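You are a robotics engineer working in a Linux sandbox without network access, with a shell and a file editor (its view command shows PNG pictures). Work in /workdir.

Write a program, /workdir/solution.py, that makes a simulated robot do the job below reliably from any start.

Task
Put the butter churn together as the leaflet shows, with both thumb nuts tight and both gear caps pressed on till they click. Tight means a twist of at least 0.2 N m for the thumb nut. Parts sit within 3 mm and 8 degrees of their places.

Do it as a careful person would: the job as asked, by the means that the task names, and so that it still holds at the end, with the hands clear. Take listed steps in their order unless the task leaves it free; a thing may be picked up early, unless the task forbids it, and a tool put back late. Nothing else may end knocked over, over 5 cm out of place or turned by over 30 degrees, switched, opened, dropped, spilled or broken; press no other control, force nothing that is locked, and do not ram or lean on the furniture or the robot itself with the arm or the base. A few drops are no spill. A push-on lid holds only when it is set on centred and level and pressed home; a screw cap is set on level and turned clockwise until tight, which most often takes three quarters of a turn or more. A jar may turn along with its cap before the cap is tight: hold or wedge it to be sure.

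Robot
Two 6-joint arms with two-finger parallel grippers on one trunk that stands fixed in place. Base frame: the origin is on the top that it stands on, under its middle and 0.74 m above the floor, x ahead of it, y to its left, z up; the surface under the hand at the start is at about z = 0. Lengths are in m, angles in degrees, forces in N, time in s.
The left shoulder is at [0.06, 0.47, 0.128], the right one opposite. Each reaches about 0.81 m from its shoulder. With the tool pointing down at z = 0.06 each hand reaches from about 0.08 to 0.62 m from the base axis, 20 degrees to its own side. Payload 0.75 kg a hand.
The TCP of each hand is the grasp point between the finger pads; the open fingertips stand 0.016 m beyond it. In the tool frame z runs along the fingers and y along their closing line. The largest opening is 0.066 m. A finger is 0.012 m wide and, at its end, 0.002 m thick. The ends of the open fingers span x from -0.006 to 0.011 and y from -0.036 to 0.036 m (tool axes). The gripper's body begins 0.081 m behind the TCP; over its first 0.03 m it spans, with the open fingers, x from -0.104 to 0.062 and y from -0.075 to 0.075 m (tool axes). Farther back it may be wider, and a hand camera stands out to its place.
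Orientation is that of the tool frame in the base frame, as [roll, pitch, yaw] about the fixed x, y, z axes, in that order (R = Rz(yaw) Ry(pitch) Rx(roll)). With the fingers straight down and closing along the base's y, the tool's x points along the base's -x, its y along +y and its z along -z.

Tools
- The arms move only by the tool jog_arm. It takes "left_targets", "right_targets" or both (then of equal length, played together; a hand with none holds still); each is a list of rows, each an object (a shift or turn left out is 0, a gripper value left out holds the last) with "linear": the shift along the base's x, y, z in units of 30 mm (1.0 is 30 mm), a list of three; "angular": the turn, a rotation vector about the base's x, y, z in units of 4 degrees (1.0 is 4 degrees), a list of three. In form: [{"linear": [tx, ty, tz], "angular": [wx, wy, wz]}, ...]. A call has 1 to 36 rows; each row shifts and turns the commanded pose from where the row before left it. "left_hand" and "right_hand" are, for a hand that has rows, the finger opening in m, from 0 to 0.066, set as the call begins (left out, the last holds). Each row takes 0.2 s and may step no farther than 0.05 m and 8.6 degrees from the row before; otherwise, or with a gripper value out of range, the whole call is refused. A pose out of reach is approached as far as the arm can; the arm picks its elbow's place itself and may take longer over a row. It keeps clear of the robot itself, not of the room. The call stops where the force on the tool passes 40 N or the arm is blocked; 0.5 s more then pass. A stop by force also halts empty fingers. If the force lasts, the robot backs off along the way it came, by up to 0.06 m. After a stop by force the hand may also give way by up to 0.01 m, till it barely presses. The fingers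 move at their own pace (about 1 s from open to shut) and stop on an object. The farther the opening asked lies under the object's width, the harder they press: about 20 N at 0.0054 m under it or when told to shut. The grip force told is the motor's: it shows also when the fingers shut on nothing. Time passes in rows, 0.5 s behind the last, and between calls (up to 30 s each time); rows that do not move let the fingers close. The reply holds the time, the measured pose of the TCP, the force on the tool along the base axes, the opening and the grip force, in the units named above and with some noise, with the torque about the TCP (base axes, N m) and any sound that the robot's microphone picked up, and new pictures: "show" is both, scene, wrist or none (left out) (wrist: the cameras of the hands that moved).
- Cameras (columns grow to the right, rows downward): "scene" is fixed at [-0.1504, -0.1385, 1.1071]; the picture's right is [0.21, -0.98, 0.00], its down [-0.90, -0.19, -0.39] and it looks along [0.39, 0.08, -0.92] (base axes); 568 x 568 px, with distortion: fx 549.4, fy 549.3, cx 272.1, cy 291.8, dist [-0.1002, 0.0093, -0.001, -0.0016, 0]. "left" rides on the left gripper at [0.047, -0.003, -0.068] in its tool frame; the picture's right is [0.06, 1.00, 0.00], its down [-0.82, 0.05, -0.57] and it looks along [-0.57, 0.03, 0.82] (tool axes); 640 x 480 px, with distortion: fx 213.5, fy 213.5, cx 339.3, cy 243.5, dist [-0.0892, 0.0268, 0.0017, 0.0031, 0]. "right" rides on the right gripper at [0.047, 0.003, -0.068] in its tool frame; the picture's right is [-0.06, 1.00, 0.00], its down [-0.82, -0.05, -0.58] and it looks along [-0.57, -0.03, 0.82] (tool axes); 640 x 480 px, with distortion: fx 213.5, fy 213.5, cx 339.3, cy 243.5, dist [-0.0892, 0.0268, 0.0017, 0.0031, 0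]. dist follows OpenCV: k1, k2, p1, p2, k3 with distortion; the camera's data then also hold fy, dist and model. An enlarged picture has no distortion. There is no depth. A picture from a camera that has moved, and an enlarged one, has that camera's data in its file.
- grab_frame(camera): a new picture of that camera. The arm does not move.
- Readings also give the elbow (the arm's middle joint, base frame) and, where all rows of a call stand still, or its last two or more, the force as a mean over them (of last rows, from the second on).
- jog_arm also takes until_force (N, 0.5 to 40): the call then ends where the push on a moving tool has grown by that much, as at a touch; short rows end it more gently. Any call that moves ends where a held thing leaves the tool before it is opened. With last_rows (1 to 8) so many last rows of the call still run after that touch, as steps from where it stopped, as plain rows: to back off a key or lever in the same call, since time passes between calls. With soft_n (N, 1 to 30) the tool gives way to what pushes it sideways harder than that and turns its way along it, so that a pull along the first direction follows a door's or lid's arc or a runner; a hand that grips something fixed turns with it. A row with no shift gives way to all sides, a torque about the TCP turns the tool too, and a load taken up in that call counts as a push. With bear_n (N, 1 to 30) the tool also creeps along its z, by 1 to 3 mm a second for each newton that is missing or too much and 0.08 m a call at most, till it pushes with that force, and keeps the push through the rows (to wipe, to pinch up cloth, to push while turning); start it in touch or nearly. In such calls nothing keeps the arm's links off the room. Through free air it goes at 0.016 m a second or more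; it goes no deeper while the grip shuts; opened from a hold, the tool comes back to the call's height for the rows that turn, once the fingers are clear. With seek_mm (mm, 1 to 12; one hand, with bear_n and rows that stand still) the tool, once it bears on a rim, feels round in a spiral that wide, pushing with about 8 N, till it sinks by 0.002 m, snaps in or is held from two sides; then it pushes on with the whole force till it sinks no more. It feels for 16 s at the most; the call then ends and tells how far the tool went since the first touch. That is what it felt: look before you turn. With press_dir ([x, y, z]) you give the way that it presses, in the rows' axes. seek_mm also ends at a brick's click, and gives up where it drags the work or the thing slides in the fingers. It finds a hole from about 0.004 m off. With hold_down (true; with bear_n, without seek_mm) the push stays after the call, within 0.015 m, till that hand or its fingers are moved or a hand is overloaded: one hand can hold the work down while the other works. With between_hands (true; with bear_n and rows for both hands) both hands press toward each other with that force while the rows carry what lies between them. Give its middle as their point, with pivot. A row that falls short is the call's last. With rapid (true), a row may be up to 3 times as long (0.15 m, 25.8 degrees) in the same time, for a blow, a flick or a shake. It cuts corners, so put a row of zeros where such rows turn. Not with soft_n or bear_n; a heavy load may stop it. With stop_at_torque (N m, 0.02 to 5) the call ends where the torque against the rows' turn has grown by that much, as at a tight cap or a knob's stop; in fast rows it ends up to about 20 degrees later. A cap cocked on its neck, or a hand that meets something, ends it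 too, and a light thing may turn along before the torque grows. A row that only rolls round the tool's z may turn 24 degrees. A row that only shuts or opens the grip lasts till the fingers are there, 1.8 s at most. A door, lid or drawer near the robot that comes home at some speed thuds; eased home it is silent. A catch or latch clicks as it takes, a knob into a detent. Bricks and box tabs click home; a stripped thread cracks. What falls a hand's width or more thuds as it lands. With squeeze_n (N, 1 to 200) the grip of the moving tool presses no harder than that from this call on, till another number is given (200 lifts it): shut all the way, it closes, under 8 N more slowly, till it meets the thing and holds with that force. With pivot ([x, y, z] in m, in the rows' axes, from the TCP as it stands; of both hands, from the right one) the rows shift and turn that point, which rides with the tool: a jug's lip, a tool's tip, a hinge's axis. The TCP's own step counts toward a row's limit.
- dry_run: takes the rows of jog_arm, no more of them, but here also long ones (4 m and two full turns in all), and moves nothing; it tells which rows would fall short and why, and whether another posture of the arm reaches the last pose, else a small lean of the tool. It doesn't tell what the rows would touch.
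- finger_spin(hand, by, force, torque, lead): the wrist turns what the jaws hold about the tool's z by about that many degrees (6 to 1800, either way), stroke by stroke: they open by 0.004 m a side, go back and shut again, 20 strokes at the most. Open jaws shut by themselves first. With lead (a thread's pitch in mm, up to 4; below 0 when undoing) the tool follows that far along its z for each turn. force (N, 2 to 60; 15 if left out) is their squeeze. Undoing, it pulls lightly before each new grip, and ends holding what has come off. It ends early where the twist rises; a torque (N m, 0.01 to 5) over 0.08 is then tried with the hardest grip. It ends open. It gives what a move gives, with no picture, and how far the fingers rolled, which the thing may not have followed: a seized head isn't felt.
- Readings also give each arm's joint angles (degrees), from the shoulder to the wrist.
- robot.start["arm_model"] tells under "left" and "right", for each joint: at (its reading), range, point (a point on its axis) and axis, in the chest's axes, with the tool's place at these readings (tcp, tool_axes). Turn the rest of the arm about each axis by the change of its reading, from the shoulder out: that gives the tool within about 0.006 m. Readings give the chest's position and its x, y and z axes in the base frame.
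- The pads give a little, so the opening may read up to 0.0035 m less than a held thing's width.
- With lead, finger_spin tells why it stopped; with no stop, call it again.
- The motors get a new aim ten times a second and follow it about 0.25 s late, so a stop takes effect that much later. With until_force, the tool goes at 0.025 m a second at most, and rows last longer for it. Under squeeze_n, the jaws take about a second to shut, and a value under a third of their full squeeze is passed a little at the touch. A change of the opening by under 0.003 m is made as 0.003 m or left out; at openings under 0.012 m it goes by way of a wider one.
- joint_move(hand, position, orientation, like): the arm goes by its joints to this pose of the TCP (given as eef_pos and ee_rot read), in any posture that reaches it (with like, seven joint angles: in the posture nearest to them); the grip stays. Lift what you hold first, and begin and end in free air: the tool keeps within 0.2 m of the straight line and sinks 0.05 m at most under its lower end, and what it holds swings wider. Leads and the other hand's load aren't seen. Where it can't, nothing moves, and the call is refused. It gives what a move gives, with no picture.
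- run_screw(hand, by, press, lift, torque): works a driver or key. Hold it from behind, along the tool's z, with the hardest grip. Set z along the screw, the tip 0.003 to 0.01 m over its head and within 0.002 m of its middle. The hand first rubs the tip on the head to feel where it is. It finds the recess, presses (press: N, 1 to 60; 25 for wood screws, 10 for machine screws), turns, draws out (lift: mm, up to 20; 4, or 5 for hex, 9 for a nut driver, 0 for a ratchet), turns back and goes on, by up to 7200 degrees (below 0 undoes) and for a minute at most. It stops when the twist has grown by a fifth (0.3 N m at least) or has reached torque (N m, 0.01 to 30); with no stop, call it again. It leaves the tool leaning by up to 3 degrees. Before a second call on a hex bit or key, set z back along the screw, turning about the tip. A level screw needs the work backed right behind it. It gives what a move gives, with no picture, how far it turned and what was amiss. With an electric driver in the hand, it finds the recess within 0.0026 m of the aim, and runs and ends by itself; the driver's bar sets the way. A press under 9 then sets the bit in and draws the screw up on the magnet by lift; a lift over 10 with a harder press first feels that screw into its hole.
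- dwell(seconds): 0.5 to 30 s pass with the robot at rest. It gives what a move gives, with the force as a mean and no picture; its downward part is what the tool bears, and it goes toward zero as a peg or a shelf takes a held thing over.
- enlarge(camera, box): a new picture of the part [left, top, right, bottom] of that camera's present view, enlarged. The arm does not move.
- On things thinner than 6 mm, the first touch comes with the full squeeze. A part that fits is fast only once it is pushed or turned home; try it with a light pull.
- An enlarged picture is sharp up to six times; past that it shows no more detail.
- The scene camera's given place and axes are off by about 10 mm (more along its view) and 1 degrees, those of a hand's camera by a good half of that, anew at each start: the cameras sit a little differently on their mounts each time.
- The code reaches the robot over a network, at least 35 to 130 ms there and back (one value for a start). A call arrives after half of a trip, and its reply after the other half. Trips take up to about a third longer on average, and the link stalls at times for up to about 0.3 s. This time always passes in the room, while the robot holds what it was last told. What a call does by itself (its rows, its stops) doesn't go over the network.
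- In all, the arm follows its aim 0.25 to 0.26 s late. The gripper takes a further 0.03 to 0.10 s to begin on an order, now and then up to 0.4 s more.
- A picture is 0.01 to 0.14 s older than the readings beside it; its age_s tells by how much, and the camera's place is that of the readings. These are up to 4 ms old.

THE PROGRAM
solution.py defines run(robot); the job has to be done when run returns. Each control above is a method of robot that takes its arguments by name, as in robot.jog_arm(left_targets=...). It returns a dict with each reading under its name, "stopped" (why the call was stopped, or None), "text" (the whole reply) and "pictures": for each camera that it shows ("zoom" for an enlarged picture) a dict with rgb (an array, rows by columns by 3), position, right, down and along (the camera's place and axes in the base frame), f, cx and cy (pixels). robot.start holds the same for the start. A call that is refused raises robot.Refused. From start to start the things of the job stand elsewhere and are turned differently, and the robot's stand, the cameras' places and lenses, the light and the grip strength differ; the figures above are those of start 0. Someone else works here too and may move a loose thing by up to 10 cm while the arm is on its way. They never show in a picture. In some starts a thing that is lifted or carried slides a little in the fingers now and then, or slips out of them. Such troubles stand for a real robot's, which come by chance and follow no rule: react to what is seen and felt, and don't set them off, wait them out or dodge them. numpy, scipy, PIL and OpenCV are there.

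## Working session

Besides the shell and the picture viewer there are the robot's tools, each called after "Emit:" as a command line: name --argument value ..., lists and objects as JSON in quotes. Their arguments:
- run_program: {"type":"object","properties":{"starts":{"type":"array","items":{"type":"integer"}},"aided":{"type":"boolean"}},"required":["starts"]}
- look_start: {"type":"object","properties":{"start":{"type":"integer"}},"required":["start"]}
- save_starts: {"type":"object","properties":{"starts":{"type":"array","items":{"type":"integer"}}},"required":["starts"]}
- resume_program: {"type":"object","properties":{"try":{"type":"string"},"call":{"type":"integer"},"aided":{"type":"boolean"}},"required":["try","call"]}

Start 0 reads:
clock: 0.0
left_eef_pos: [0.3452, 0.3017, 0.2666]
left_ee_rot: [179.4, -1.0, -180.0]
left_wrist_force: [0.8, 0.1, 0.3]
left_wrist_torque: [0.0, 0.01, 0.02]
left_opening: 0.066
left_grip_force: 0.2
left_joint angles: [30.6, -4.2, 0.0, 87.5, 0.0, 97.9, 30.4]
left_elbow: [0.092, 0.451, 0.4319]
right_eef_pos: [0.2871, -0.019, 0.2268]
right_ee_rot: [-178.9, -0.7, -179.5]
right_wrist_force: [-1.0, 0.0, 0.6]
right_wrist_torque: [-0.03, -0.01, -0.01]
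right_opening: 0.066
right_grip_force: 0.1
right_joint angles: [63.2, 35.6, 0.0, 37.0, 0.1, 108.7, 62.7]
right_elbow: [0.161, -0.2709, 0.3372]
chest position: [-0.0001, 0.0002, 0.1279]
chest axes: [[1.0, 0.0004, 0.0], [-0.0004, 1.0, 0.0], [0.0, 0.0, 1.0]]
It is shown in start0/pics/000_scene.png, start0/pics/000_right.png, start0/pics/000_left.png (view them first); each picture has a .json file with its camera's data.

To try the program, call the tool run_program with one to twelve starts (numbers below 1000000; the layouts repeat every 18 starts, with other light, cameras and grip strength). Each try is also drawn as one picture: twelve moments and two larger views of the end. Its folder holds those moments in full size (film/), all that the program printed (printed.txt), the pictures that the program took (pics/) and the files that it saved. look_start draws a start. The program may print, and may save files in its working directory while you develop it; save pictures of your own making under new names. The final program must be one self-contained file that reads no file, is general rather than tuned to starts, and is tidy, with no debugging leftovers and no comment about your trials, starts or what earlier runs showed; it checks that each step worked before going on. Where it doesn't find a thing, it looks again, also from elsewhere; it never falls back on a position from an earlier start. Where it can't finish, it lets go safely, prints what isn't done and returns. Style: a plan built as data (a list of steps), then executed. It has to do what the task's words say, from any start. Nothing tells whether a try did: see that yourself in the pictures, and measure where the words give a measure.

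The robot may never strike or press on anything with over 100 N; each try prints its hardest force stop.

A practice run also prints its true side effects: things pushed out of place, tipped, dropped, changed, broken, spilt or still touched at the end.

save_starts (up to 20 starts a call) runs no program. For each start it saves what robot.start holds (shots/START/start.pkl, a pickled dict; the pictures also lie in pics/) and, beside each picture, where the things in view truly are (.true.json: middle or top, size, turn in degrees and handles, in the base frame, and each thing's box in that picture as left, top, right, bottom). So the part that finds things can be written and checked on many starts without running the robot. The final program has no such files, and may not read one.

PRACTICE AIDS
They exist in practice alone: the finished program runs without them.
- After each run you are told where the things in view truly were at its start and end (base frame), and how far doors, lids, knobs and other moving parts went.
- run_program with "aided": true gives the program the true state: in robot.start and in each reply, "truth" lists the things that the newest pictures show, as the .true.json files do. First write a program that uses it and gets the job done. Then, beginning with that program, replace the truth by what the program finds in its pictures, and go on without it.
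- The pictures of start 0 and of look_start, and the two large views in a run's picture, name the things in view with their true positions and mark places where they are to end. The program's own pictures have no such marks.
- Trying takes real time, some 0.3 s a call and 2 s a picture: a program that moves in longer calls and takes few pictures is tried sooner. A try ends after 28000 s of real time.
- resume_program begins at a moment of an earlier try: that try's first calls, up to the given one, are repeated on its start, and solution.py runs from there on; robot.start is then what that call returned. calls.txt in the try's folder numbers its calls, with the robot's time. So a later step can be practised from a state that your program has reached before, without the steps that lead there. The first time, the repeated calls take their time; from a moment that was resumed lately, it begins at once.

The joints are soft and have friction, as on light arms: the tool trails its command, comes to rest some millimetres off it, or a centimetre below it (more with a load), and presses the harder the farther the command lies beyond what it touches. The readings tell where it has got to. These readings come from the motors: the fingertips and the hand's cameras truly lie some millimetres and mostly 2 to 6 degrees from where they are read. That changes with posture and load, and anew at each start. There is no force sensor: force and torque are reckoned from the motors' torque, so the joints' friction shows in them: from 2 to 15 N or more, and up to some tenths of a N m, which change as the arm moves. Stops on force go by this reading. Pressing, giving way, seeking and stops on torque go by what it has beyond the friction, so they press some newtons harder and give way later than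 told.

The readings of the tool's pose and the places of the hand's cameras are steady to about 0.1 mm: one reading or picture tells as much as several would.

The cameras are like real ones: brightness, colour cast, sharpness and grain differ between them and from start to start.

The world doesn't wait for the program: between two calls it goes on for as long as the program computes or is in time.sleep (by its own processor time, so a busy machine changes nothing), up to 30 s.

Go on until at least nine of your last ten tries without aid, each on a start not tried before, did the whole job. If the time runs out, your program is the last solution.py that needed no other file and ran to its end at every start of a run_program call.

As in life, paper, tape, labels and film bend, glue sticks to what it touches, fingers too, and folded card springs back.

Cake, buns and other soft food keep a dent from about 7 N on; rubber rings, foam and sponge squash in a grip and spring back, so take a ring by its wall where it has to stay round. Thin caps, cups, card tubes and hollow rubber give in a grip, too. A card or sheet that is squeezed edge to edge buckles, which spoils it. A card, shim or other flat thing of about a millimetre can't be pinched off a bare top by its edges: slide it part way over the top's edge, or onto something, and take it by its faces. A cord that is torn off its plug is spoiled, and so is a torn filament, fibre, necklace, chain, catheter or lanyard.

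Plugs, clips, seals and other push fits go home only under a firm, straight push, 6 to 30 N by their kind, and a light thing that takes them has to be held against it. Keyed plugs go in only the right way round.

```bash
cd /workdir; ls -laR . | head -50; cat start0/pics/*.json; nproc; free -g; python3 -V; pip list 2>/dev/null
```

```text
.:
total 16
drwxr-xr-x  4 agent agent 4096 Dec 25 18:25 .
drwxr-xr-x 22 root  root  4096 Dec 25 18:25 ..
drwxr-xr-x  2 agent agent 4096 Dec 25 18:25 pics
drwxr-xr-x  3 agent agent 4096 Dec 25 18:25 start0

./pics:
total 8
drwxr-xr-x 2 agent agent 4096 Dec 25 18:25 .
drwxr-xr-x 4 agent agent 4096 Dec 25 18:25 ..

./start0:
total 12
drwxr-xr-x 3 agent agent 4096 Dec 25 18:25 .
drwxr-xr-x 4 agent agent 4096 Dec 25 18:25 ..
drwxr-xr-x 2 agent agent 4096 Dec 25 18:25 pics

./start0/pics:
total 1284
drwxr-xr-x 2 agent agent   4096 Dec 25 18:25 .
drwxr-xr-x 3 agent agent   4096 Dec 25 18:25 ..
-rw-r--r-- 1 agent agent    275 Jan  1  1970 000_left.json
-rw-r--r-- 1 agent agent 370539 Jan  1  1970 000_left.png
-rw-r--r-- 1 agent agent    277 Jan  1  1970 000_right.json
-rw-r--r-- 1 agent agent 406298 Jan  1  1970 000_right.png
-rw-r--r-- 1 agent agent    276 Jan  1  1970 000_scene.json
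-rw-r--r-- 1 agent agent 510528 Jan  1  1970 000_scene.png
{"position": [0.2998, 0.298, 0.3366], "right": [-0.0593, 0.9982, 0.0114], "down": [0.8259, 0.0427, 0.5622], "along": [0.5607, 0.0427, -0.8269], "f": 213.5, "cx": 339.3, "cy": 243.5, "fy": 213.5, "dist": [-0.0892, 0.0268, 0.0017, 0.0031, 0], "model": "radial", "age_s": 0.024}{"position": [0.2408, -0.0153, 0.2954], "right": [0.05, 0.9985, -0.0206], "down": [0.8225, -0.0295, 0.5679], "along": [0.5665, -0.0453, -0.8228], "f": 213.5, "cx": 339.3, "cy": 243.5, "fy": 213.5, "dist": [-0.0892, 0.0268, 0.0017, 0.0031, 0], "model": "radial", "age_s": 0.038}{"position": [-0.1504, -0.1385, 1.1071], "right": [0.2081, -0.9781, 0.0], "down": [-0.8991, -0.1913, -0.3936], "along": [0.385, 0.0819, -0.9193], "f": 549.4, "cx": 272.1, "cy": 291.8, "fy": 549.3, "dist": [-0.1002, 0.0093, -0.001, -0.0016, 0], "model": "radial", "age_s": 0.1}2
               total        used        free      shared  buff/cache   available
Mem:               3           0           3           0           0           3
Swap:              0           0           0
Python 3.13.15
```

View /workdir/start0/pics/000_scene.png

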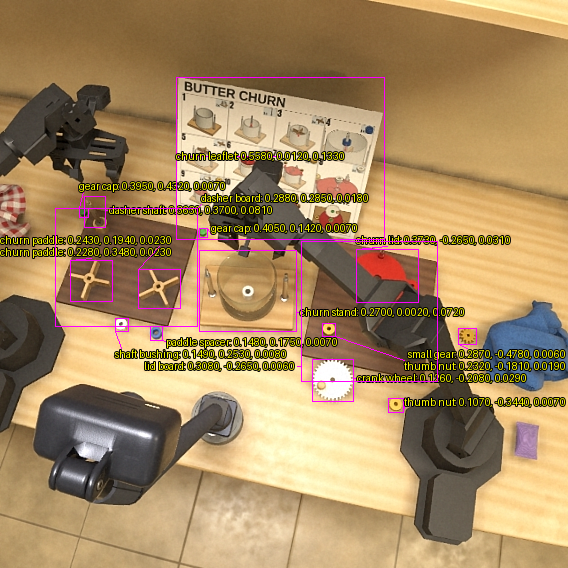

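View /workdir/start0/pics/000_right.png

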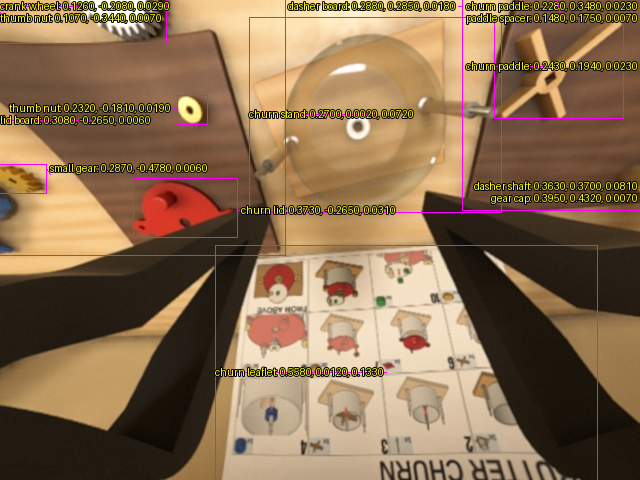

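View /workdir/start0/pics/000_left.png

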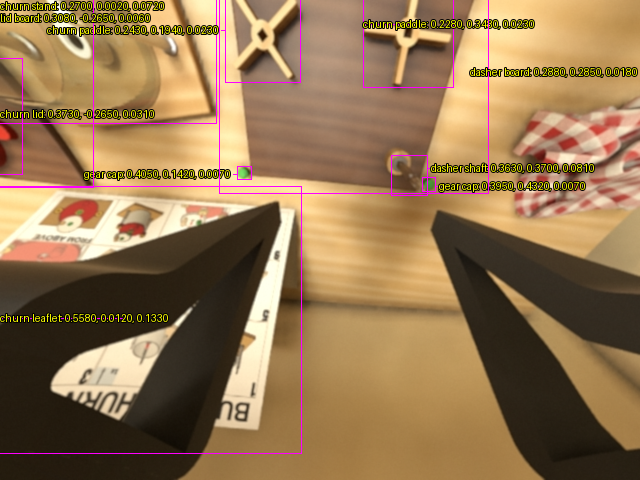

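Emit:
save_starts --starts '[0,1,2,3,4,5,6,7,8,9,10,11,12,13,14,15,16,17]'

```text
shots/0: start.pkl, pics/000_scene.true.json, pics/000_right.true.json, pics/000_left.true.json
shots/1: start.pkl, pics/000_scene.true.json, pics/000_right.true.json, pics/000_left.true.json
shots/2: start.pkl, pics/000_scene.true.json, pics/000_right.true.json, pics/000_left.true.json
shots/3: start.pkl, pics/000_scene.true.json, pics/000_right.true.json, pics/000_left.true.json
shots/4: start.pkl, pics/000_scene.true.json, pics/000_right.true.json, pics/000_left.true.json
shots/5: start.pkl, pics/000_scene.true.json, pics/000_right.true.json, pics/000_left.true.json
shots/6: start.pkl, pics/000_scene.true.json, pics/000_right.true.json, pics/000_left.true.json
shots/7: start.pkl, pics/000_scene.true.json, pics/000_right.true.json, pics/000_left.true.json
shots/8: start.pkl, pics/000_scene.true.json, pics/000_right.true.json, pics/000_left.true.json
shots/9: start.pkl, pics/000_scene.true.json, pics/000_right.true.json, pics/000_left.true.json
shots/10: start.pkl, pics/000_scene.true.json, pics/000_right.true.json, pics/000_left.true.json
shots/11: start.pkl, pics/000_scene.true.json, pics/000_right.true.json, pics/000_left.true.json
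shots/12: start.pkl, pics/000_scene.true.json, pics/000_right.true.json, pics/000_left.true.json
shots/13: start.pkl, pics/000_scene.true.json, pics/000_right.true.json, pics/000_left.true.json
shots/14: start.pkl, pics/000_scene.true.json, pics/000_right.true.json, pics/000_left.true.json
shots/15: start.pkl, pics/000_scene.true.json, pics/000_right.true.json, pics/000_left.true.json
shots/16: start.pkl, pics/000_scene.true.json, pics/000_right.true.json, pics/000_left.true.json
shots/17: start.pkl, pics/000_scene.true.json, pics/000_right.true.json, pics/000_left.true.json
```

```bash
cd /workdir; ls -R shots | head -40; cat shots/0/pics/*scene.true.json; python3 -c "import numpy, scipy, cv2, PIL; print(numpy.__version__, scipy.__version__, cv2.__version__, PIL.__version__)"; python3 -c "import matplotlib"; python3 -c "import torch"; python3 -c "import sklearn"; python3 -c "import numba"; which gcc g++ cc
```

```text
shots:
0
1
10
11
12
13
14
15
16
17
2
3
4
5
6
7
8
9

shots/0:
pics
start.pkl

shots/0/pics:
000_left.json
000_left.png
000_left.true.json
000_right.json
000_right.png
000_right.true.json
000_scene.json
000_scene.png
000_scene.true.json

shots/1:
pics
start.pkl

shots/1/pics:
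{"time_s": 0.0, "things": [{"name": "churn stand", "centre": [0.27, 0.002, 0.072], "size": [0.2, 0.14, 0.144], "yaw": -81.0, "tilt": 0, "foot_top_z": [0.0, 0.144], "box": [199, 250, 296, 331]}, {"name": "dasher shaft", "centre": [0.363, 0.37, 0.081], "size": [0.021, 0.021, 0.13], "yaw": -90.0, "tilt": 0, "foot_top_z": [0.016, 0.146], "box": [84, 196, 105, 227]}, {"name": "churn paddle", "centre": [0.228, 0.348, 0.023], "size": [0.092, 0.092, 0.022], "yaw": -90.0, "tilt": 0, "foot_top_z": [0.012, 0.034], "box": [70, 260, 112, 301]}, {"name": "churn paddle", "centre": [0.243, 0.194, 0.023], "size": [0.092, 0.092, 0.022], "yaw": -140.0, "tilt": 0, "foot_top_z": [0.012, 0.034], "box": [138, 269, 180, 308]}, {"name": "paddle spacer", "centre": [0.148, 0.175, 0.007], "size": [0.024, 0.023, 0.014], "yaw": 23.0, "tilt": 0, "foot_top_z": [0.0, 0.014], "box": [150, 326, 162, 340]}, {"name": "churn lid", "centre": [0.373, -0.265, 0.031], "size": [0.183, 0.126, 0.038], "yaw": -90.0, "tilt": 0, "foot_top_z": [0.012, 0.05], "box": [356, 249, 418, 302]}, {"name": "shaft bushing", "centre": [0.149, 0.253, 0.008], "size": [0.025, 0.025, 0.016], "yaw": -172.0, "tilt": 0, "foot_top_z": [0.0, 0.016], "box": [115, 318, 128, 331]}, {"name": "small gear", "centre": [0.287, -0.478, 0.006], "size": [0.034, 0.034, 0.012], "yaw": -156.0, "tilt": 0, "foot_top_z": [0.0, 0.012], "box": [458, 328, 476, 344]}, {"name": "crank wheel", "centre": [0.126, -0.208, 0.029], "size": [0.084, 0.084, 0.046], "yaw": 130.0, "tilt": 9, "foot_top_z": [-0.003, 0.061], "box": [312, 359, 353, 401]}, {"name": "gear cap", "centre": [0.405, 0.142, 0.007], "size": [0.017, 0.017, 0.014], "yaw": -63.0, "tilt": 0, "foot_top_z": [0.0, 0.014], "box": [199, 228, 207, 237]}, {"name": "thumb nut", "centre": [0.107, -0.344, 0.007],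 "size": [0.027, 0.026, 0.014], "yaw": 23.0, "tilt": 0, "foot_top_z": [0.0, 0.014], "box": [388, 398, 403, 412]}, {"name": "gear cap", "centre": [0.395, 0.432, 0.007], "size": [0.017, 0.017, 0.014], "yaw": 152.0, "tilt": 0, "foot_top_z": [0.0, 0.014], "box": [79, 208, 88, 217]}, {"name": "thumb nut", "centre": [0.232, -0.181, 0.019], "size": [0.027, 0.026, 0.014], "yaw": -153.0, "tilt": 0, "foot_top_z": [0.012, 0.026], "box": [322, 323, 335, 336]}, {"name": "dasher board", "centre": [0.288, 0.285, 0.018], "size": [0.26, 0.24, 0.036], "yaw": -90.0, "tilt": 0, "foot_top_z": [0.0, 0.036], "box": [55, 208, 197, 326]}, {"name": "churn leaflet", "centre": [0.558, 0.012, 0.133], "size": [0.42, 0.193, 0.265], "yaw": -90.0, "tilt": 0, "foot_top_z": [0.0, 0.265], "box": [176, 77, 384, 239]}, {"name": "lid board", "centre": [0.308, -0.265, 0.006], "size": [0.26, 0.28, 0.012], "yaw": -90.0, "tilt": 0, "foot_top_z": [0.0, 0.012], "box": [301, 241, 437, 381]}]}2.3.5 1.16.1 4.12.0 12.3.0Traceback (most recent call last):
  File "<string>", line 1, in <module>
    import matplotlib
ModuleNotFoundError: No module named 'matplotlib'
Traceback (most recent call last):
  File "<string>", line 1, in <module>
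    import torch
ModuleNotFoundError: No module named 'torch'
Traceback (most recent call last):
  File "<string>", line 1, in <module>
    import sklearn
ModuleNotFoundError: No module named 'sklearn'
Traceback (most recent call last):
  File "<string>", line 1, in <module>
    import numba
ModuleNotFoundError: No module named 'numba'
which: no gcc in (/usr/local/sbin:/usr/local/bin:/usr/sbin:/usr/bin:/sbin:/bin)
which: no g++ in (/usr/local/sbin:/usr/local/bin:/usr/sbin:/usr/bin:/sbin:/bin)
which: no cc in (/usr/local/sbin:/usr/local/bin:/usr/sbin:/usr/bin:/sbin:/bin)
```

```bash
cd /workdir; cat > /tmp/a.py <<'E'
import pickle, json, numpy as np
from PIL import Image
s=pickle.load(open('shots/0/start.pkl','rb'))
for k,v in s.items():
    if k=='pictures':
        for c,p in v.items(): print(c,{a:(b if a!='rgb' else b.shape) for a,b in p.items()})
    else: print(k,v)
ims=[Image.open(f'shots/{i}/pics/000_scene.png') for i in range(18)]
for n in range(3):
    W=Image.new('RGB',(568*3,568*2))
    for j in range(6): W.paste(ims[n*6+j],(568*(j%3),568*(j//3)))
    W.save(f'/tmp/m{n}.png')
for i in range(18):
    t=json.load(open(f'shots/{i}/pics/000_scene.true.json'))
    print(i)
    for x in t['things']: print('   ',x['name'],x['centre'],x['size'],x['yaw'],x['tilt'],x['foot_top_z'], {k:v for k,v in x.items() if k not in ('name','centre','size','yaw','tilt','foot_top_z','box')})
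E
python3 /tmp/a.py
```

```text
stopped None
text clock: 0.0
left_eef_pos: [0.3452, 0.3017, 0.2666]
left_ee_rot: [179.4, -1.0, -180.0]
left_wrist_force: [0.8, 0.1, 0.3]
left_wrist_torque: [0.0, 0.01, 0.02]
left_opening: 0.066
left_grip_force: 0.2
left_joint angles: [30.6, -4.2, 0.0, 87.5, 0.0, 97.9, 30.4]
left_elbow: [0.092, 0.451, 0.4319]
right_eef_pos: [0.2871, -0.019, 0.2268]
right_ee_rot: [-178.9, -0.7, -179.5]
right_wrist_force: [-1.0, 0.0, 0.6]
right_wrist_torque: [-0.03, -0.01, -0.01]
right_opening: 0.066
right_grip_force: 0.1
right_joint angles: [63.2, 35.6, 0.0, 37.0, 0.1, 108.7, 62.7]
right_elbow: [0.161, -0.2709, 0.3372]
chest position: [-0.0001, 0.0002, 0.1279]
chest axes: [[1.0, 0.0004, 0.0], [-0.0004, 1.0, 0.0], [0.0, 0.0, 1.0]]
clock 0.0
left_eef_pos [0.3452, 0.3017, 0.2666]
left_ee_rot [179.4, -1.0, -180.0]
left_wrist_force [0.8, 0.1, 0.3]
left_wrist_torque [0.0, 0.01, 0.02]
left_opening 0.066
left_grip_force 0.2
left_joint angles [30.6, -4.2, 0.0, 87.5, 0.0, 97.9, 30.4]
left_elbow [0.092, 0.451, 0.4319]
right_eef_pos [0.2871, -0.019, 0.2268]
right_ee_rot [-178.9, -0.7, -179.5]
right_wrist_force [-1.0, 0.0, 0.6]
right_wrist_torque [-0.03, -0.01, -0.01]
right_opening 0.066
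right_grip_force 0.1
right_joint angles [63.2, 35.6, 0.0, 37.0, 0.1, 108.7, 62.7]
right_elbow [0.161, -0.2709, 0.3372]
chest position [-0.0001, 0.0002, 0.1279]
chest axes [[1.0, 0.0004, 0.0], [-0.0004, 1.0, 0.0], [0.0, 0.0, 1.0]]
scene {'position': array([-0.1504, -0.1385,  1.1071]), 'right': array([ 0.2081, -0.9781,  0.    ]), 'down': array([-0.8991, -0.1913, -0.3936]), 'along': array([ 0.385 ,  0.0819, -0.9193]), 'f': 549.4, 'cx': 272.1, 'cy': 291.8, 'fy': 549.3, 'dist': array([-0.1002,  0.0093, -0.001 , -0.0016,  0.    ]), 'model': 'radial', 'age_s': 0.1, 'rgb': (568, 568, 3)}
right {'position': array([ 0.2408, -0.0153,  0.2954]), 'right': array([ 0.05  ,  0.9985, -0.0206]), 'down': array([ 0.8225, -0.0295,  0.5679]), 'along': array([ 0.5665, -0.0453, -0.8228]), 'f': 213.5, 'cx': 339.3, 'cy': 243.5, 'fy': 213.5, 'dist': array([-0.0892,  0.0268,  0.0017,  0.0031,  0.    ]), 'model': 'radial', 'age_s': 0.038, 'rgb': (480, 640, 3)}
left {'position': array([0.2998, 0.298 , 0.3366]), 'right': array([-0.0593,  0.9982,  0.0114]), 'down': array([0.8259, 0.0427, 0.5622]), 'along': array([ 0.5607,  0.0427, -0.8269]), 'f': 213.5, 'cx': 339.3, 'cy': 243.5, 'fy': 213.5, 'dist': array([-0.0892,  0.0268,  0.0017,  0.0031,  0.    ]), 'model': 'radial', 'age_s': 0.024, 'rgb': (480, 640, 3)}
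arm_model {'left': {'at': [30.55, -4.17, 0.0, 87.51, 0.0, 97.91, 30.44], 'range': [[-175.0, 175.0], [-104.0, 70.0], [0.0, 0.0], [2.0, 178.0], [-175.0, 175.0], [-105.0, 126.0], [-175.0, 175.0]], 'point': [[0.06, 0.47, -0.048], [0.06, 0.47, 0.0], [0.06, 0.47, 0.0], [0.0924, 0.4509, 0.3036], [0.2634, 0.3499, 0.3268], [0.349, 0.2994, 0.3384], [0.347, 0.3006, 0.2336]], 'axis': [[0.0, 0.0, -1.0], [0.5083, 0.8612, 0.0], [0.0, 0.0, 0.0], [0.5083, 0.8612, 0.0], [-0.8554, 0.5049, -0.1159], [0.5083, 0.8612, 0.0], [0.0188, -0.011, 0.9998]], 'slides': [False, False, False, False, False, False, False], 'tcp': [0.3453, 0.3016, 0.1387], 'tool_axes': [[-0.9998, 0.0011, 0.018], [0.0013, 0.9999, 0.011], [-0.018, 0.011, -0.9998]]}, 'right': {'at': [63.24, 35.64, 0.0, 37.0, 0.11, 108.69, 62.71], 'range': [[-175.0, 175.0], [-104.0, 70.0], [0.0, 0.0], [2.0, 178.0], [-175.0, 175.0], [-105.0, 126.0], [-175.0, 175.0]], 'point': [[0.06, -0.47, -0.048], [0.06, -0.47, 0.0], [0.06, -0.47, 0.0], [0.1605, -0.2707, 0.2091], [0.2464, -0.1003, 0.2688], [0.2894, -0.015, 0.2987], [0.2882, -0.0171, 0.194]], 'axis': [[0.0, 0.0, 1.0], [-0.8929, 0.4503, 0.0], [0.0, 0.0, 0.0], [-0.8929, 0.4503, 0.0], [0.4297, 0.8522, 0.2984], [-0.8932, 0.4498, 0.0018], [-0.0121, -0.0199, -0.9997]], 'slides': [False, False, False, False, False, False, False], 'tcp': [0.2871, -0.019, 0.099], 'tool_axes': [[-0.9999, -0.0089, 0.0114], [-0.0092, 0.9998, -0.0198], [-0.0113, -0.0199, -0.9997]]}}
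0
    churn stand [0.27, 0.002, 0.072] [0.2, 0.14, 0.144] -81.0 0 [0.0, 0.144] {}
    dasher shaft [0.363, 0.37, 0.081] [0.021, 0.021, 0.13] -90.0 0 [0.016, 0.146] {}
    churn paddle [0.228, 0.348, 0.023] [0.092, 0.092, 0.022] -90.0 0 [0.012, 0.034] {}
    churn paddle [0.243, 0.194, 0.023] [0.092, 0.092, 0.022] -140.0 0 [0.012, 0.034] {}
    paddle spacer [0.148, 0.175, 0.007] [0.024, 0.023, 0.014] 23.0 0 [0.0, 0.014] {}
    churn lid [0.373, -0.265, 0.031] [0.183, 0.126, 0.038] -90.0 0 [0.012, 0.05] {}
    shaft bushing [0.149, 0.253, 0.008] [0.025, 0.025, 0.016] -172.0 0 [0.0, 0.016] {}
    small gear [0.287, -0.478, 0.006] [0.034, 0.034, 0.012] -156.0 0 [0.0, 0.012] {}
    crank wheel [0.126, -0.208, 0.029] [0.084, 0.084, 0.046] 130.0 9 [-0.003, 0.061] {}
    gear cap [0.405, 0.142, 0.007] [0.017, 0.017, 0.014] -63.0 0 [0.0, 0.014] {}
    thumb nut [0.107, -0.344, 0.007] [0.027, 0.026, 0.014] 23.0 0 [0.0, 0.014] {}
    gear cap [0.395, 0.432, 0.007] [0.017, 0.017, 0.014] 152.0 0 [0.0, 0.014] {}
    thumb nut [0.232, -0.181, 0.019] [0.027, 0.026, 0.014] -153.0 0 [0.012, 0.026] {}
    dasher board [0.288, 0.285, 0.018] [0.26, 0.24, 0.036] -90.0 0 [0.0, 0.036] {}
    churn leaflet [0.558, 0.012, 0.133] [0.42, 0.193, 0.265] -90.0 0 [0.0, 0.265] {}
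    lid board [0.308, -0.265, 0.006] [0.26, 0.28, 0.012] -90.0 0 [0.0, 0.012] {}
1
    churn stand [0.325, -0.051, 0.072] [0.2, 0.14, 0.144] -86.0 0 [0.0, 0.144] {}
    dasher shaft [0.413, 0.32, 0.081] [0.021, 0.021, 0.13] -90.0 0 [0.016, 0.146] {}
    churn paddle [0.278, 0.298, 0.023] [0.092, 0.092, 0.022] -90.0 0 [0.012, 0.034] {}
    churn paddle [0.205, 0.177, 0.02] [0.092, 0.092, 0.022] 67.0 13 [-0.004, 0.045] {}
    paddle spacer [0.328, 0.094, 0.012] [0.024, 0.023, 0.014] 2.0 40 [0.0, 0.025] {}
    churn lid [0.419, -0.336, 0.031] [0.183, 0.126, 0.038] -89.0 0 [0.012, 0.05] {}
    shaft bushing [0.387, 0.246, 0.02] [0.025, 0.025, 0.016] 159.0 0 [0.012, 0.028] {}
    small gear [0.451, -0.054, 0.006] [0.034, 0.034, 0.012] 40.0 0 [0.0, 0.012] {}
    crank wheel [0.219, -0.491, 0.031] [0.084, 0.084, 0.046] -148.0 12 [-0.003, 0.066] {}
    gear cap [0.477, 0.396, 0.007] [0.017, 0.017, 0.014] 162.0 0 [0.0, 0.014] {}
    thumb nut [0.34, -0.215, 0.019] [0.027, 0.026, 0.014] 81.0 0 [0.012, 0.026] {}
    gear cap [0.452, 0.269, 0.019] [0.017, 0.017, 0.014] 93.0 0 [0.012, 0.026] {}
    thumb nut [0.36, -0.484, 0.007] [0.027, 0.026, 0.014] 39.0 0 [0.0, 0.014] {}
    dasher board [0.338, 0.235, 0.018] [0.26, 0.24, 0.036] -90.0 0 [0.0, 0.036] {}
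    churn leaflet [0.621, -0.059, 0.133] [0.42, 0.193, 0.265] -92.0 0 [0.0, 0.265] {}
    lid board [0.355, -0.338, 0.006] [0.26, 0.28, 0.012] -89.0 0 [0.0, 0.012] {}
2
    churn stand [0.325, -0.052, 0.072] [0.2, 0.14, 0.144] -80.0 0 [0.0, 0.144] {}
    dasher shaft [0.388, 0.329, 0.081] [0.021, 0.021, 0.13] -86.0 0 [0.016, 0.146] {}
    churn paddle [0.255, 0.298, 0.023] [0.092, 0.092, 0.022] -86.0 0 [0.012, 0.034] {}
    churn paddle [0.223, 0.167, 0.023] [0.092, 0.092, 0.022] 169.0 0 [0.012, 0.034] {}
    paddle spacer [0.34, 0.283, 0.019] [0.024, 0.023, 0.014] -43.0 0 [0.012, 0.026] {}
    churn lid [0.423, -0.315, 0.031] [0.183, 0.126, 0.038] -90.0 0 [0.012, 0.05] {}
    shaft bushing [0.369, 0.193, 0.02] [0.025, 0.025, 0.016] 130.0 0 [0.012, 0.028] {}
    small gear [0.234, -0.5, 0.006] [0.034, 0.034, 0.012] -171.0 0 [0.0, 0.012] {}
    crank wheel [0.242, -0.251, 0.035] [0.084, 0.084, 0.046] -112.0 0 [0.012, 0.058] {}
    gear cap [0.429, 0.148, 0.019] [0.017, 0.017, 0.014] 97.0 0 [0.012, 0.026] {}
    thumb nut [0.166, -0.151, 0.007] [0.027, 0.026, 0.014] 124.0 0 [0.0, 0.014] {}
    gear cap [0.472, 0.355, 0.008] [0.017, 0.017, 0.014] -92.0 87 [-0.004, 0.021] {}
    thumb nut [0.207, -0.435, 0.01] [0.027, 0.026, 0.014] -135.0 26 [-0.005, 0.024] {}
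    dasher board [0.319, 0.24, 0.018] [0.26, 0.24, 0.036] -86.0 0 [0.0, 0.036] {}
    lid board [0.358, -0.315, 0.006] [0.26, 0.28, 0.012] -90.0 0 [0.0, 0.012] {}
    churn leaflet [0.626, -0.017, 0.133] [0.42, 0.193, 0.265] -91.0 0 [0.0, 0.265] {}
3
    churn stand [0.332, -0.002, 0.072] [0.2, 0.14, 0.144] -94.0 0 [0.0, 0.144] {}
    dasher shaft [0.407, 0.367, 0.081] [0.021, 0.021, 0.13] -93.0 0 [0.016, 0.146] {}
    churn paddle [0.271, 0.351, 0.023] [0.092, 0.092, 0.022] -93.0 0 [0.012, 0.034] {}
    churn paddle [0.197, 0.21, 0.022] [0.092, 0.092, 0.022] 96.0 14 [-0.002, 0.045] {}
    paddle spacer [0.321, 0.241, 0.019] [0.024, 0.023, 0.014] 100.0 0 [0.012, 0.026] {}
    churn lid [0.425, -0.364, 0.031] [0.183, 0.126, 0.038] 111.0 0 [0.012, 0.05] {}
    shaft bushing [0.364, 0.194, 0.02] [0.025, 0.025, 0.016] -93.0 0 [0.012, 0.028] {}
    small gear [0.252, -0.287, 0.018] [0.034, 0.034, 0.012] 141.0 0 [0.012, 0.024] {}
    crank wheel [0.147, -0.244, 0.029] [0.084, 0.084, 0.046] -115.0 9 [-0.002, 0.061] {}
    gear cap [0.459, 0.338, 0.007] [0.017, 0.017, 0.014] 91.0 0 [0.0, 0.014] {}
    thumb nut [0.256, -0.221, 0.019] [0.027, 0.026, 0.014] -105.0 0 [0.012, 0.026] {}
    gear cap [0.376, 0.459, 0.008] [0.017, 0.017, 0.014] 171.0 87 [-0.004, 0.021] {}
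    thumb nut [0.301, -0.431, 0.01] [0.027, 0.026, 0.014] -166.0 28 [-0.003, 0.023] {}
    dasher board [0.328, 0.285, 0.018] [0.26, 0.24, 0.036] -93.0 0 [0.0, 0.036] {}
    churn leaflet [0.605, 0.016, 0.133] [0.42, 0.193, 0.265] -88.0 0 [0.0, 0.265] {}
    lid board [0.333, -0.286, 0.006] [0.26, 0.28, 0.012] -84.0 0 [0.0, 0.012] {}
4
    churn stand [0.318, -0.14, 0.072] [0.2, 0.14, 0.144] -90.0 0 [0.0, 0.144] {}
    dasher shaft [0.401, 0.234, 0.081] [0.021, 0.021, 0.13] -85.0 0 [0.016, 0.146] {}
    churn paddle [0.269, 0.199, 0.023] [0.092, 0.092, 0.022] -85.0 0 [0.012, 0.034] {}
    churn paddle [0.17, 0.056, 0.011] [0.092, 0.092, 0.022] 62.0 0 [0.0, 0.022] {}
    paddle spacer [0.2, -0.037, 0.007] [0.024, 0.023, 0.014] 8.0 0 [0.0, 0.014] {}
    churn lid [0.423, -0.415, 0.031] [0.183, 0.126, 0.038] -90.0 0 [0.012, 0.05] {}
    shaft bushing [0.348, 0.245, 0.02] [0.025, 0.025, 0.016] 37.0 0 [0.012, 0.028] {}
    small gear [0.385, -0.574, 0.006] [0.034, 0.034, 0.012] 126.0 0 [0.0, 0.012] {}
    crank wheel [0.275, -0.306, 0.035] [0.084, 0.084, 0.046] -96.0 0 [0.012, 0.058] {}
    gear cap [0.403, 0.187, 0.019] [0.017, 0.017, 0.014] -126.0 0 [0.012, 0.026] {}
    thumb nut [0.209, -0.487, 0.012] [0.027, 0.026, 0.014] 111.0 55 [-0.007, 0.031] {}
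    gear cap [0.448, -0.059, 0.007] [0.017, 0.017, 0.014] -178.0 0 [0.0, 0.014] {}
    thumb nut [0.318, -0.407, 0.019] [0.027, 0.026, 0.014] -49.0 0 [0.012, 0.026] {}
    dasher board [0.335, 0.142, 0.018] [0.26, 0.24, 0.036] -85.0 0 [0.0, 0.036] {}
    churn leaflet [0.626, -0.165, 0.133] [0.42, 0.193, 0.265] -90.0 0 [0.0, 0.265] {}
    lid board [0.358, -0.415, 0.006] [0.26, 0.28, 0.012] -90.0 0 [0.0, 0.012] {}
5
    churn stand [0.295, 0.0, 0.072] [0.2, 0.14, 0.144] -90.0 0 [0.0, 0.144] {}
    dasher shaft [0.354, 0.361, 0.081] [0.021, 0.021, 0.13] -84.0 0 [0.016, 0.146] {}
    churn paddle [0.222, 0.325, 0.023] [0.092, 0.092, 0.022] -84.0 0 [0.012, 0.034] {}
    churn paddle [0.212, 0.164, 0.023] [0.092, 0.092, 0.022] 0.0 0 [0.012, 0.034] {}
    paddle spacer [0.117, 0.277, 0.007] [0.024, 0.023, 0.014] 102.0 0 [0.0, 0.014] {}
    churn lid [0.355, -0.331, 0.031] [0.183, 0.126, 0.038] -88.0 0 [0.012, 0.05] {}
    shaft bushing [0.309, 0.224, 0.02] [0.025, 0.025, 0.016] -160.0 0 [0.012, 0.028] {}
    small gear [0.25, -0.439, 0.006] [0.034, 0.034, 0.012] -168.0 0 [0.0, 0.012] {}
    crank wheel [0.198, -0.168, 0.035] [0.084, 0.084, 0.046] -15.0 0 [0.012, 0.058] {}
    gear cap [0.369, 0.28, 0.019] [0.017, 0.017, 0.014] 20.0 0 [0.012, 0.026] {}
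    thumb nut [0.127, -0.348, 0.007] [0.027, 0.026, 0.014] 164.0 0 [0.0, 0.014] {}
    gear cap [0.399, 0.057, 0.007] [0.017, 0.017, 0.014] -44.0 0 [0.0, 0.014] {}
    thumb nut [0.21, -0.273, 0.019] [0.027, 0.026, 0.014] -103.0 0 [0.012, 0.026] {}
    dasher board [0.288, 0.269, 0.018] [0.26, 0.24, 0.036] -84.0 0 [0.0, 0.036] {}
    churn leaflet [0.572, 0.016, 0.133] [0.42, 0.193, 0.265] -88.0 0 [0.0, 0.265] {}
    lid board [0.308, -0.265, 0.006] [0.26, 0.28, 0.012] -90.0 0 [0.0, 0.012] {}
6
    churn stand [0.324, -0.006, 0.072] [0.2, 0.14, 0.144] -94.0 0 [0.0, 0.144] {}
    dasher shaft [0.413, 0.37, 0.081] [0.021, 0.021, 0.13] -90.0 0 [0.016, 0.146] {}
    churn paddle [0.278, 0.348, 0.023] [0.092, 0.092, 0.022] -90.0 0 [0.012, 0.034] {}
    churn paddle [0.301, 0.188, 0.023] [0.092, 0.092, 0.022] -140.0 0 [0.012, 0.034] {}
    paddle spacer [0.212, 0.076, 0.007] [0.024, 0.023, 0.014] 109.0 0 [0.0, 0.014] {}
    churn lid [0.397, -0.27, 0.031] [0.183, 0.126, 0.038] -92.0 0 [0.012, 0.05] {}
    shaft bushing [0.181, 0.255, 0.008] [0.025, 0.025, 0.016] -138.0 0 [0.0, 0.016] {}
    small gear [0.298, -0.322, 0.018] [0.034, 0.034, 0.012] -97.0 0 [0.012, 0.024] {}
    crank wheel [0.218, -0.203, 0.035] [0.084, 0.084, 0.046] 121.0 0 [0.012, 0.058] {}
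    gear cap [0.353, 0.437, 0.007] [0.017, 0.017, 0.014] 58.0 0 [0.0, 0.014] {}
    thumb nut [0.195, -0.296, 0.019] [0.027, 0.026, 0.014] -3.0 0 [0.012, 0.026] {}
    gear cap [0.484, 0.331, 0.007] [0.017, 0.017, 0.014] -81.0 0 [0.0, 0.014] {}
    thumb nut [0.345, -0.443, 0.007] [0.027, 0.026, 0.014] -79.0 0 [0.0, 0.014] {}
    dasher board [0.338, 0.285, 0.018] [0.26, 0.24, 0.036] -90.0 0 [0.0, 0.036] {}
    lid board [0.333, -0.268, 0.006] [0.26, 0.28, 0.012] -92.0 0 [0.0, 0.012] {}
    churn leaflet [0.597, 0.002, 0.133] [0.42, 0.193, 0.265] -90.0 0 [0.0, 0.265] {}
7
    churn stand [0.313, -0.148, 0.072] [0.2, 0.14, 0.144] -91.0 0 [0.0, 0.144] {}
    dasher shaft [0.413, 0.22, 0.081] [0.021, 0.021, 0.13] -90.0 0 [0.016, 0.146] {}
    churn paddle [0.278, 0.198, 0.023] [0.092, 0.092, 0.022] -90.0 0 [0.012, 0.034] {}
    churn paddle [0.338, 0.041, 0.023] [0.092, 0.092, 0.022] 177.0 0 [0.012, 0.034] {}
    paddle spacer [0.187, 0.193, 0.007] [0.024, 0.023, 0.014] 43.0 0 [0.0, 0.014] {}
    churn lid [0.457, -0.492, 0.031] [0.183, 0.126, 0.038] -115.0 0 [0.012, 0.05] {}
    shaft bushing [0.372, 0.179, 0.02] [0.025, 0.025, 0.016] -21.0 0 [0.012, 0.028] {}
    small gear [0.195, -0.597, 0.006] [0.034, 0.034, 0.012] -81.0 0 [0.0, 0.012] {}
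    crank wheel [0.281, -0.429, 0.035] [0.084, 0.084, 0.046] -17.0 0 [0.012, 0.058] {}
    gear cap [0.483, -0.071, 0.007] [0.017, 0.017, 0.014] 122.0 0 [0.0, 0.014] {}
    thumb nut [0.315, -0.277, 0.013] [0.027, 0.026, 0.014] -127.0 65 [-0.006, 0.031] {}
    gear cap [0.482, -0.035, 0.007] [0.017, 0.017, 0.014] 163.0 0 [0.0, 0.014] {}
    thumb nut [0.186, -0.318, 0.007] [0.027, 0.026, 0.014] 76.0 0 [0.0, 0.014] {}
    dasher board [0.338, 0.135, 0.018] [0.26, 0.24, 0.036] -90.0 0 [0.0, 0.036] {}
    churn leaflet [0.618, -0.135, 0.133] [0.42, 0.193, 0.265] -90.0 0 [0.0, 0.265] {}
    lid board [0.358, -0.415, 0.006] [0.26, 0.28, 0.012] -90.0 0 [0.0, 0.012] {}
8
    churn stand [0.318, -0.04, 0.072] [0.2, 0.14, 0.144] -90.0 0 [0.0, 0.144] {}
    dasher shaft [0.399, 0.33, 0.081] [0.021, 0.021, 0.13] -92.0 0 [0.016, 0.146] {}
    churn paddle [0.263, 0.314, 0.023] [0.092, 0.092, 0.022] -92.0 0 [0.012, 0.034] {}
    churn paddle [0.258, 0.188, 0.023] [0.092, 0.092, 0.022] -92.0 0 [0.012, 0.034] {}
    paddle spacer [0.205, 0.07, 0.007] [0.024, 0.023, 0.014] 173.0 0 [0.0, 0.014] {}
    churn lid [0.445, -0.346, 0.031] [0.183, 0.126, 0.038] 178.0 0 [0.012, 0.05] {}
    shaft bushing [0.185, 0.18, 0.008] [0.025, 0.025, 0.016] 7.0 0 [0.0, 0.016] {}
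    small gear [0.085, -0.289, 0.006] [0.034, 0.034, 0.012] -67.0 0 [0.0, 0.012] {}
    crank wheel [0.193, -0.22, 0.031] [0.084, 0.084, 0.046] 154.0 11 [-0.003, 0.064] {}
    gear cap [0.451, 0.192, 0.007] [0.017, 0.017, 0.014] 149.0 0 [0.0, 0.014] {}
    thumb nut [0.363, -0.167, 0.007] [0.027, 0.026, 0.014] 97.0 0 [0.0, 0.014] {}
    gear cap [0.419, 0.04, 0.007] [0.017, 0.017, 0.014] 156.0 0 [0.0, 0.014] {}
    thumb nut [0.18, -0.118, 0.007] [0.027, 0.026, 0.014] -13.0 0 [0.0, 0.014] {}
    dasher board [0.32, 0.248, 0.018] [0.26, 0.24, 0.036] -92.0 0 [0.0, 0.036] {}
    churn leaflet [0.608, -0.011, 0.133] [0.42, 0.193, 0.265] -91.0 0 [0.0, 0.265] {}
    lid board [0.358, -0.315, 0.006] [0.26, 0.28, 0.012] -90.0 0 [0.0, 0.012] {}
9
    churn stand [0.318, -0.04, 0.072] [0.2, 0.14, 0.144] -90.0 0 [0.0, 0.144] {}
    dasher shaft [0.413, 0.32, 0.081] [0.021, 0.021, 0.13] -90.0 0 [0.016, 0.146] {}
    churn paddle [0.278, 0.298, 0.023] [0.092, 0.092, 0.022] -90.0 0 [0.012, 0.034] {}
    churn paddle [0.291, 0.147, 0.023] [0.092, 0.092, 0.022] -95.0 0 [0.012, 0.034] {}
    paddle spacer [0.203, 0.1, 0.007] [0.024, 0.023, 0.014] 159.0 0 [0.0, 0.014] {}
    churn lid [0.424, -0.293, 0.031] [0.183, 0.126, 0.038] -86.0 0 [0.012, 0.05] {}
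    shaft bushing [0.37, 0.274, 0.02] [0.025, 0.025, 0.016] -142.0 0 [0.012, 0.028] {}
    small gear [0.297, -0.192, 0.018] [0.034, 0.034, 0.012] -108.0 0 [0.012, 0.024] {}
    crank wheel [0.153, -0.307, 0.023] [0.084, 0.084, 0.046] 50.0 0 [0.0, 0.046] {}
    gear cap [0.474, 0.252, 0.007] [0.017, 0.017, 0.014] -101.0 0 [0.0, 0.014] {}
    thumb nut [0.224, -0.497, 0.007] [0.027, 0.026, 0.014] 25.0 0 [0.0, 0.014] {}
    gear cap [0.471, 0.311, 0.007] [0.017, 0.017, 0.014] -147.0 0 [0.0, 0.014] {}
    thumb nut [0.309, -0.29, 0.019] [0.027, 0.026, 0.014] 95.0 0 [0.012, 0.026] {}
    dasher board [0.338, 0.235, 0.018] [0.26, 0.24, 0.036] -90.0 0 [0.0, 0.036] {}
    churn leaflet [0.621, -0.022, 0.133] [0.42, 0.193, 0.265] -87.0 0 [0.0, 0.265] {}
    lid board [0.358, -0.315, 0.006] [0.26, 0.28, 0.012] -90.0 0 [0.0, 0.012] {}
10
    churn stand [0.313, -0.045, 0.072] [0.2, 0.14, 0.144] -92.0 0 [0.0, 0.144] {}
    dasher shaft [0.413, 0.319, 0.081] [0.021, 0.021, 0.13] -91.0 0 [0.016, 0.146] {}
    churn paddle [0.278, 0.299, 0.023] [0.092, 0.092, 0.022] -91.0 0 [0.012, 0.034] {}
    churn paddle [0.231, 0.168, 0.023] [0.092, 0.092, 0.022] 49.0 0 [0.012, 0.034] {}
    paddle spacer [0.349, 0.164, 0.019] [0.024, 0.023, 0.014] 140.0 0 [0.012, 0.026] {}
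    churn lid [0.453, -0.377, 0.031] [0.183, 0.126, 0.038] -169.0 0 [0.012, 0.05] {}
    shaft bushing [0.204, 0.057, 0.008] [0.025, 0.025, 0.016] -7.0 0 [0.0, 0.016] {}
    small gear [0.092, -0.224, 0.006] [0.034, 0.034, 0.012] -77.0 0 [0.0, 0.012] {}
    crank wheel [0.284, -0.423, 0.035] [0.084, 0.084, 0.046] 172.0 0 [0.012, 0.058] {}
    gear cap [0.473, -0.002, 0.007] [0.017, 0.017, 0.014] -66.0 0 [0.0, 0.014] {}
    thumb nut [0.439, -0.226, 0.019] [0.027, 0.026, 0.014] 158.0 0 [0.012, 0.026] {}
    gear cap [0.205, 0.365, 0.007] [0.017, 0.017, 0.014] -159.0 0 [0.0, 0.014] {}
    thumb nut [0.164, -0.259, 0.007] [0.027, 0.026, 0.014] -17.0 0 [0.0, 0.014] {}
    dasher board [0.337, 0.235, 0.018] [0.26, 0.24, 0.036] -91.0 0 [0.0, 0.036] {}
    lid board [0.358, -0.315, 0.006] [0.26, 0.28, 0.012] -90.0 0 [0.0, 0.012] {}
    churn leaflet [0.632, -0.035, 0.133] [0.42, 0.193, 0.265] -89.0 0 [0.0, 0.265] {}
11
    churn stand [0.315, -0.04, 0.072] [0.2, 0.14, 0.144] -92.0 0 [0.0, 0.144] {}
    dasher shaft [0.413, 0.32, 0.081] [0.021, 0.021, 0.13] -90.0 0 [0.016, 0.146] {}
    churn paddle [0.278, 0.298, 0.023] [0.092, 0.092, 0.022] -90.0 0 [0.012, 0.034] {}
    churn paddle [0.278, 0.172, 0.023] [0.092, 0.092, 0.022] -90.0 0 [0.012, 0.034] {}
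    paddle spacer [0.192, 0.259, 0.007] [0.024, 0.023, 0.014] 115.0 0 [0.0, 0.014] {}
    churn lid [0.425, -0.371, 0.031] [0.183, 0.126, 0.038] -180.0 0 [0.012, 0.05] {}
    shaft bushing [0.202, 0.006, 0.008] [0.025, 0.025, 0.016] 112.0 0 [0.0, 0.016] {}
    small gear [0.254, -0.241, 0.018] [0.034, 0.034, 0.012] -132.0 0 [0.012, 0.024] {}
    crank wheel [0.158, -0.288, 0.023] [0.084, 0.084, 0.046] -23.0 0 [0.0, 0.046] {}
    gear cap [0.392, 0.396, 0.007] [0.017, 0.017, 0.014] -71.0 0 [0.0, 0.014] {}
    thumb nut [0.264, -0.477, 0.007] [0.027, 0.026, 0.014] -109.0 0 [0.0, 0.014] {}
    gear cap [0.264, 0.396, 0.007] [0.017, 0.017, 0.014] 104.0 0 [0.0, 0.014] {}
    thumb nut [0.316, -0.191, 0.019] [0.027, 0.026, 0.014] 176.0 0 [0.012, 0.026] {}
    dasher board [0.338, 0.235, 0.018] [0.26, 0.24, 0.036] -90.0 0 [0.0, 0.036] {}
    churn leaflet [0.627, -0.062, 0.133] [0.42, 0.193, 0.265] -90.0 0 [0.0, 0.265] {}
    lid board [0.358, -0.315, 0.006] [0.26, 0.28, 0.012] -90.0 0 [0.0, 0.012] {}
12
    churn stand [0.268, 0.01, 0.072] [0.2, 0.14, 0.144] -90.0 0 [0.0, 0.144] {}
    dasher shaft [0.347, 0.372, 0.081] [0.021, 0.021, 0.13] -84.0 0 [0.016, 0.146] {}
    churn paddle [0.215, 0.338, 0.023] [0.092, 0.092, 0.022] -84.0 0 [0.012, 0.034] {}
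    churn paddle [0.308, 0.204, 0.023] [0.092, 0.092, 0.022] -148.0 0 [0.012, 0.034] {}
    paddle spacer [0.113, 0.211, 0.007] [0.024, 0.023, 0.014] -170.0 0 [0.0, 0.014] {}
    churn lid [0.354, -0.211, 0.031] [0.183, 0.126, 0.038] 92.0 0 [0.012, 0.05] {}
    shaft bushing [0.16, 0.095, 0.008] [0.025, 0.025, 0.016] -112.0 0 [0.0, 0.016] {}
    small gear [0.327, -0.472, 0.006] [0.034, 0.034, 0.012] 38.0 0 [0.0, 0.012] {}
    crank wheel [0.11, -0.162, 0.023] [0.084, 0.084, 0.046] 125.0 0 [0.0, 0.046] {}
    gear cap [0.378, 0.303, 0.019] [0.017, 0.017, 0.014] 143.0 0 [0.012, 0.026] {}
    thumb nut [0.228, -0.384, 0.019] [0.027, 0.026, 0.014] 91.0 0 [0.012, 0.026] {}
    gear cap [0.376, 0.055, 0.007] [0.017, 0.017, 0.014] -112.0 0 [0.0, 0.014] {}
    thumb nut [0.255, -0.315, 0.019] [0.027, 0.026, 0.014] 108.0 0 [0.012, 0.026] {}
    dasher board [0.281, 0.281, 0.018] [0.26, 0.24, 0.036] -84.0 0 [0.0, 0.036] {}
    lid board [0.298, -0.256, 0.006] [0.26, 0.28, 0.012] -87.0 0 [0.0, 0.012] {}
    churn leaflet [0.568, 0.002, 0.133] [0.42, 0.193, 0.265] -91.0 0 [0.0, 0.265] {}
13
    churn stand [0.29, 0.003, 0.072] [0.2, 0.14, 0.144] -90.0 0 [0.0, 0.144] {}
    dasher shaft [0.359, 0.379, 0.081] [0.021, 0.021, 0.13] -84.0 0 [0.016, 0.146] {}
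    churn paddle [0.226, 0.344, 0.023] [0.092, 0.092, 0.022] -84.0 0 [0.012, 0.034] {}
    churn paddle [0.213, 0.218, 0.023] [0.092, 0.092, 0.022] -166.0 0 [0.012, 0.034] {}
    paddle spacer [0.119, 0.241, 0.007] [0.024, 0.023, 0.014] -20.0 0 [0.0, 0.014] {}
    churn lid [0.395, -0.354, 0.031] [0.183, 0.126, 0.038] 35.0 0 [0.012, 0.05] {}
    shaft bushing [0.328, 0.146, 0.008] [0.025, 0.025, 0.016] 20.0 0 [0.0, 0.016] {}
    small gear [0.065, -0.192, 0.006] [0.034, 0.034, 0.012] -55.0 0 [0.0, 0.012] {}
    crank wheel [0.203, -0.267, 0.035] [0.084, 0.084, 0.046] 143.0 0 [0.012, 0.058] {}
    gear cap [0.416, 0.017, 0.007] [0.017, 0.017, 0.014] -35.0 0 [0.0, 0.014] {}
    thumb nut [0.13, -0.363, 0.007] [0.027, 0.026, 0.014] 57.0 0 [0.0, 0.014] {}
    gear cap [0.415, 0.362, 0.007] [0.017, 0.017, 0.014] -109.0 0 [0.0, 0.014] {}
    thumb nut [0.198, -0.441, 0.007] [0.027, 0.026, 0.014] -90.0 0 [0.0, 0.014] {}
    lid board [0.308, -0.265, 0.006] [0.26, 0.28, 0.012] -90.0 0 [0.0, 0.012] {}
    dasher board [0.292, 0.287, 0.018] [0.26, 0.24, 0.036] -84.0 0 [0.0, 0.036] {}
    churn leaflet [0.584, 0.037, 0.133] [0.42, 0.193, 0.265] -90.0 0 [0.0, 0.265] {}
14
    churn stand [0.318, -0.24, 0.072] [0.2, 0.14, 0.144] -90.0 0 [0.0, 0.144] {}
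    dasher shaft [0.394, 0.112, 0.081] [0.021, 0.021, 0.13] -88.0 0 [0.016, 0.146] {}
    churn paddle [0.26, 0.086, 0.023] [0.092, 0.092, 0.022] -88.0 0 [0.012, 0.034] {}
    churn paddle [0.21, -0.048, 0.023] [0.092, 0.092, 0.022] 97.0 0 [0.012, 0.034] {}
    paddle spacer [0.211, -0.183, 0.007] [0.024, 0.023, 0.014] -24.0 0 [0.0, 0.014] {}
    churn lid [0.423, -0.515, 0.031] [0.183, 0.126, 0.038] -90.0 0 [0.012, 0.05] {}
    shaft bushing [0.368, -0.021, 0.02] [0.025, 0.025, 0.016] 169.0 0 [0.012, 0.028] {}
    small gear [0.426, -0.376, 0.014] [0.034, 0.034, 0.012] -51.0 30 [-0.003, 0.031] {}
    crank wheel [0.156, -0.624, 0.023] [0.084, 0.084, 0.046] 61.0 0 [0.0, 0.046] {}
    gear cap [0.49, 0.038, 0.007] [0.017, 0.017, 0.014] 97.0 0 [0.0, 0.014] {}
    thumb nut [0.257, -0.545, 0.019] [0.027, 0.026, 0.014] 160.0 0 [0.012, 0.026] {}
    gear cap [0.43, -0.139, 0.007] [0.017, 0.017, 0.014] 170.0 0 [0.0, 0.014] {}
    thumb nut [0.192, -0.349, 0.007] [0.027, 0.026, 0.014] -104.0 0 [0.0, 0.014] {}Traceback (most recent call last):
  File "/tmp/a.py", line 16, in <module>
    for x in t['things']: print('   ',x['name'],x['centre'],x['size'],x['yaw'],x['tilt'],x['foot_top_z'], {k:v for k,v in x.items() if k not in ('name','centre','size','yaw','tilt','foot_top_z','box')})
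                                                            ~^^^^^^^^
KeyError: 'size'
```

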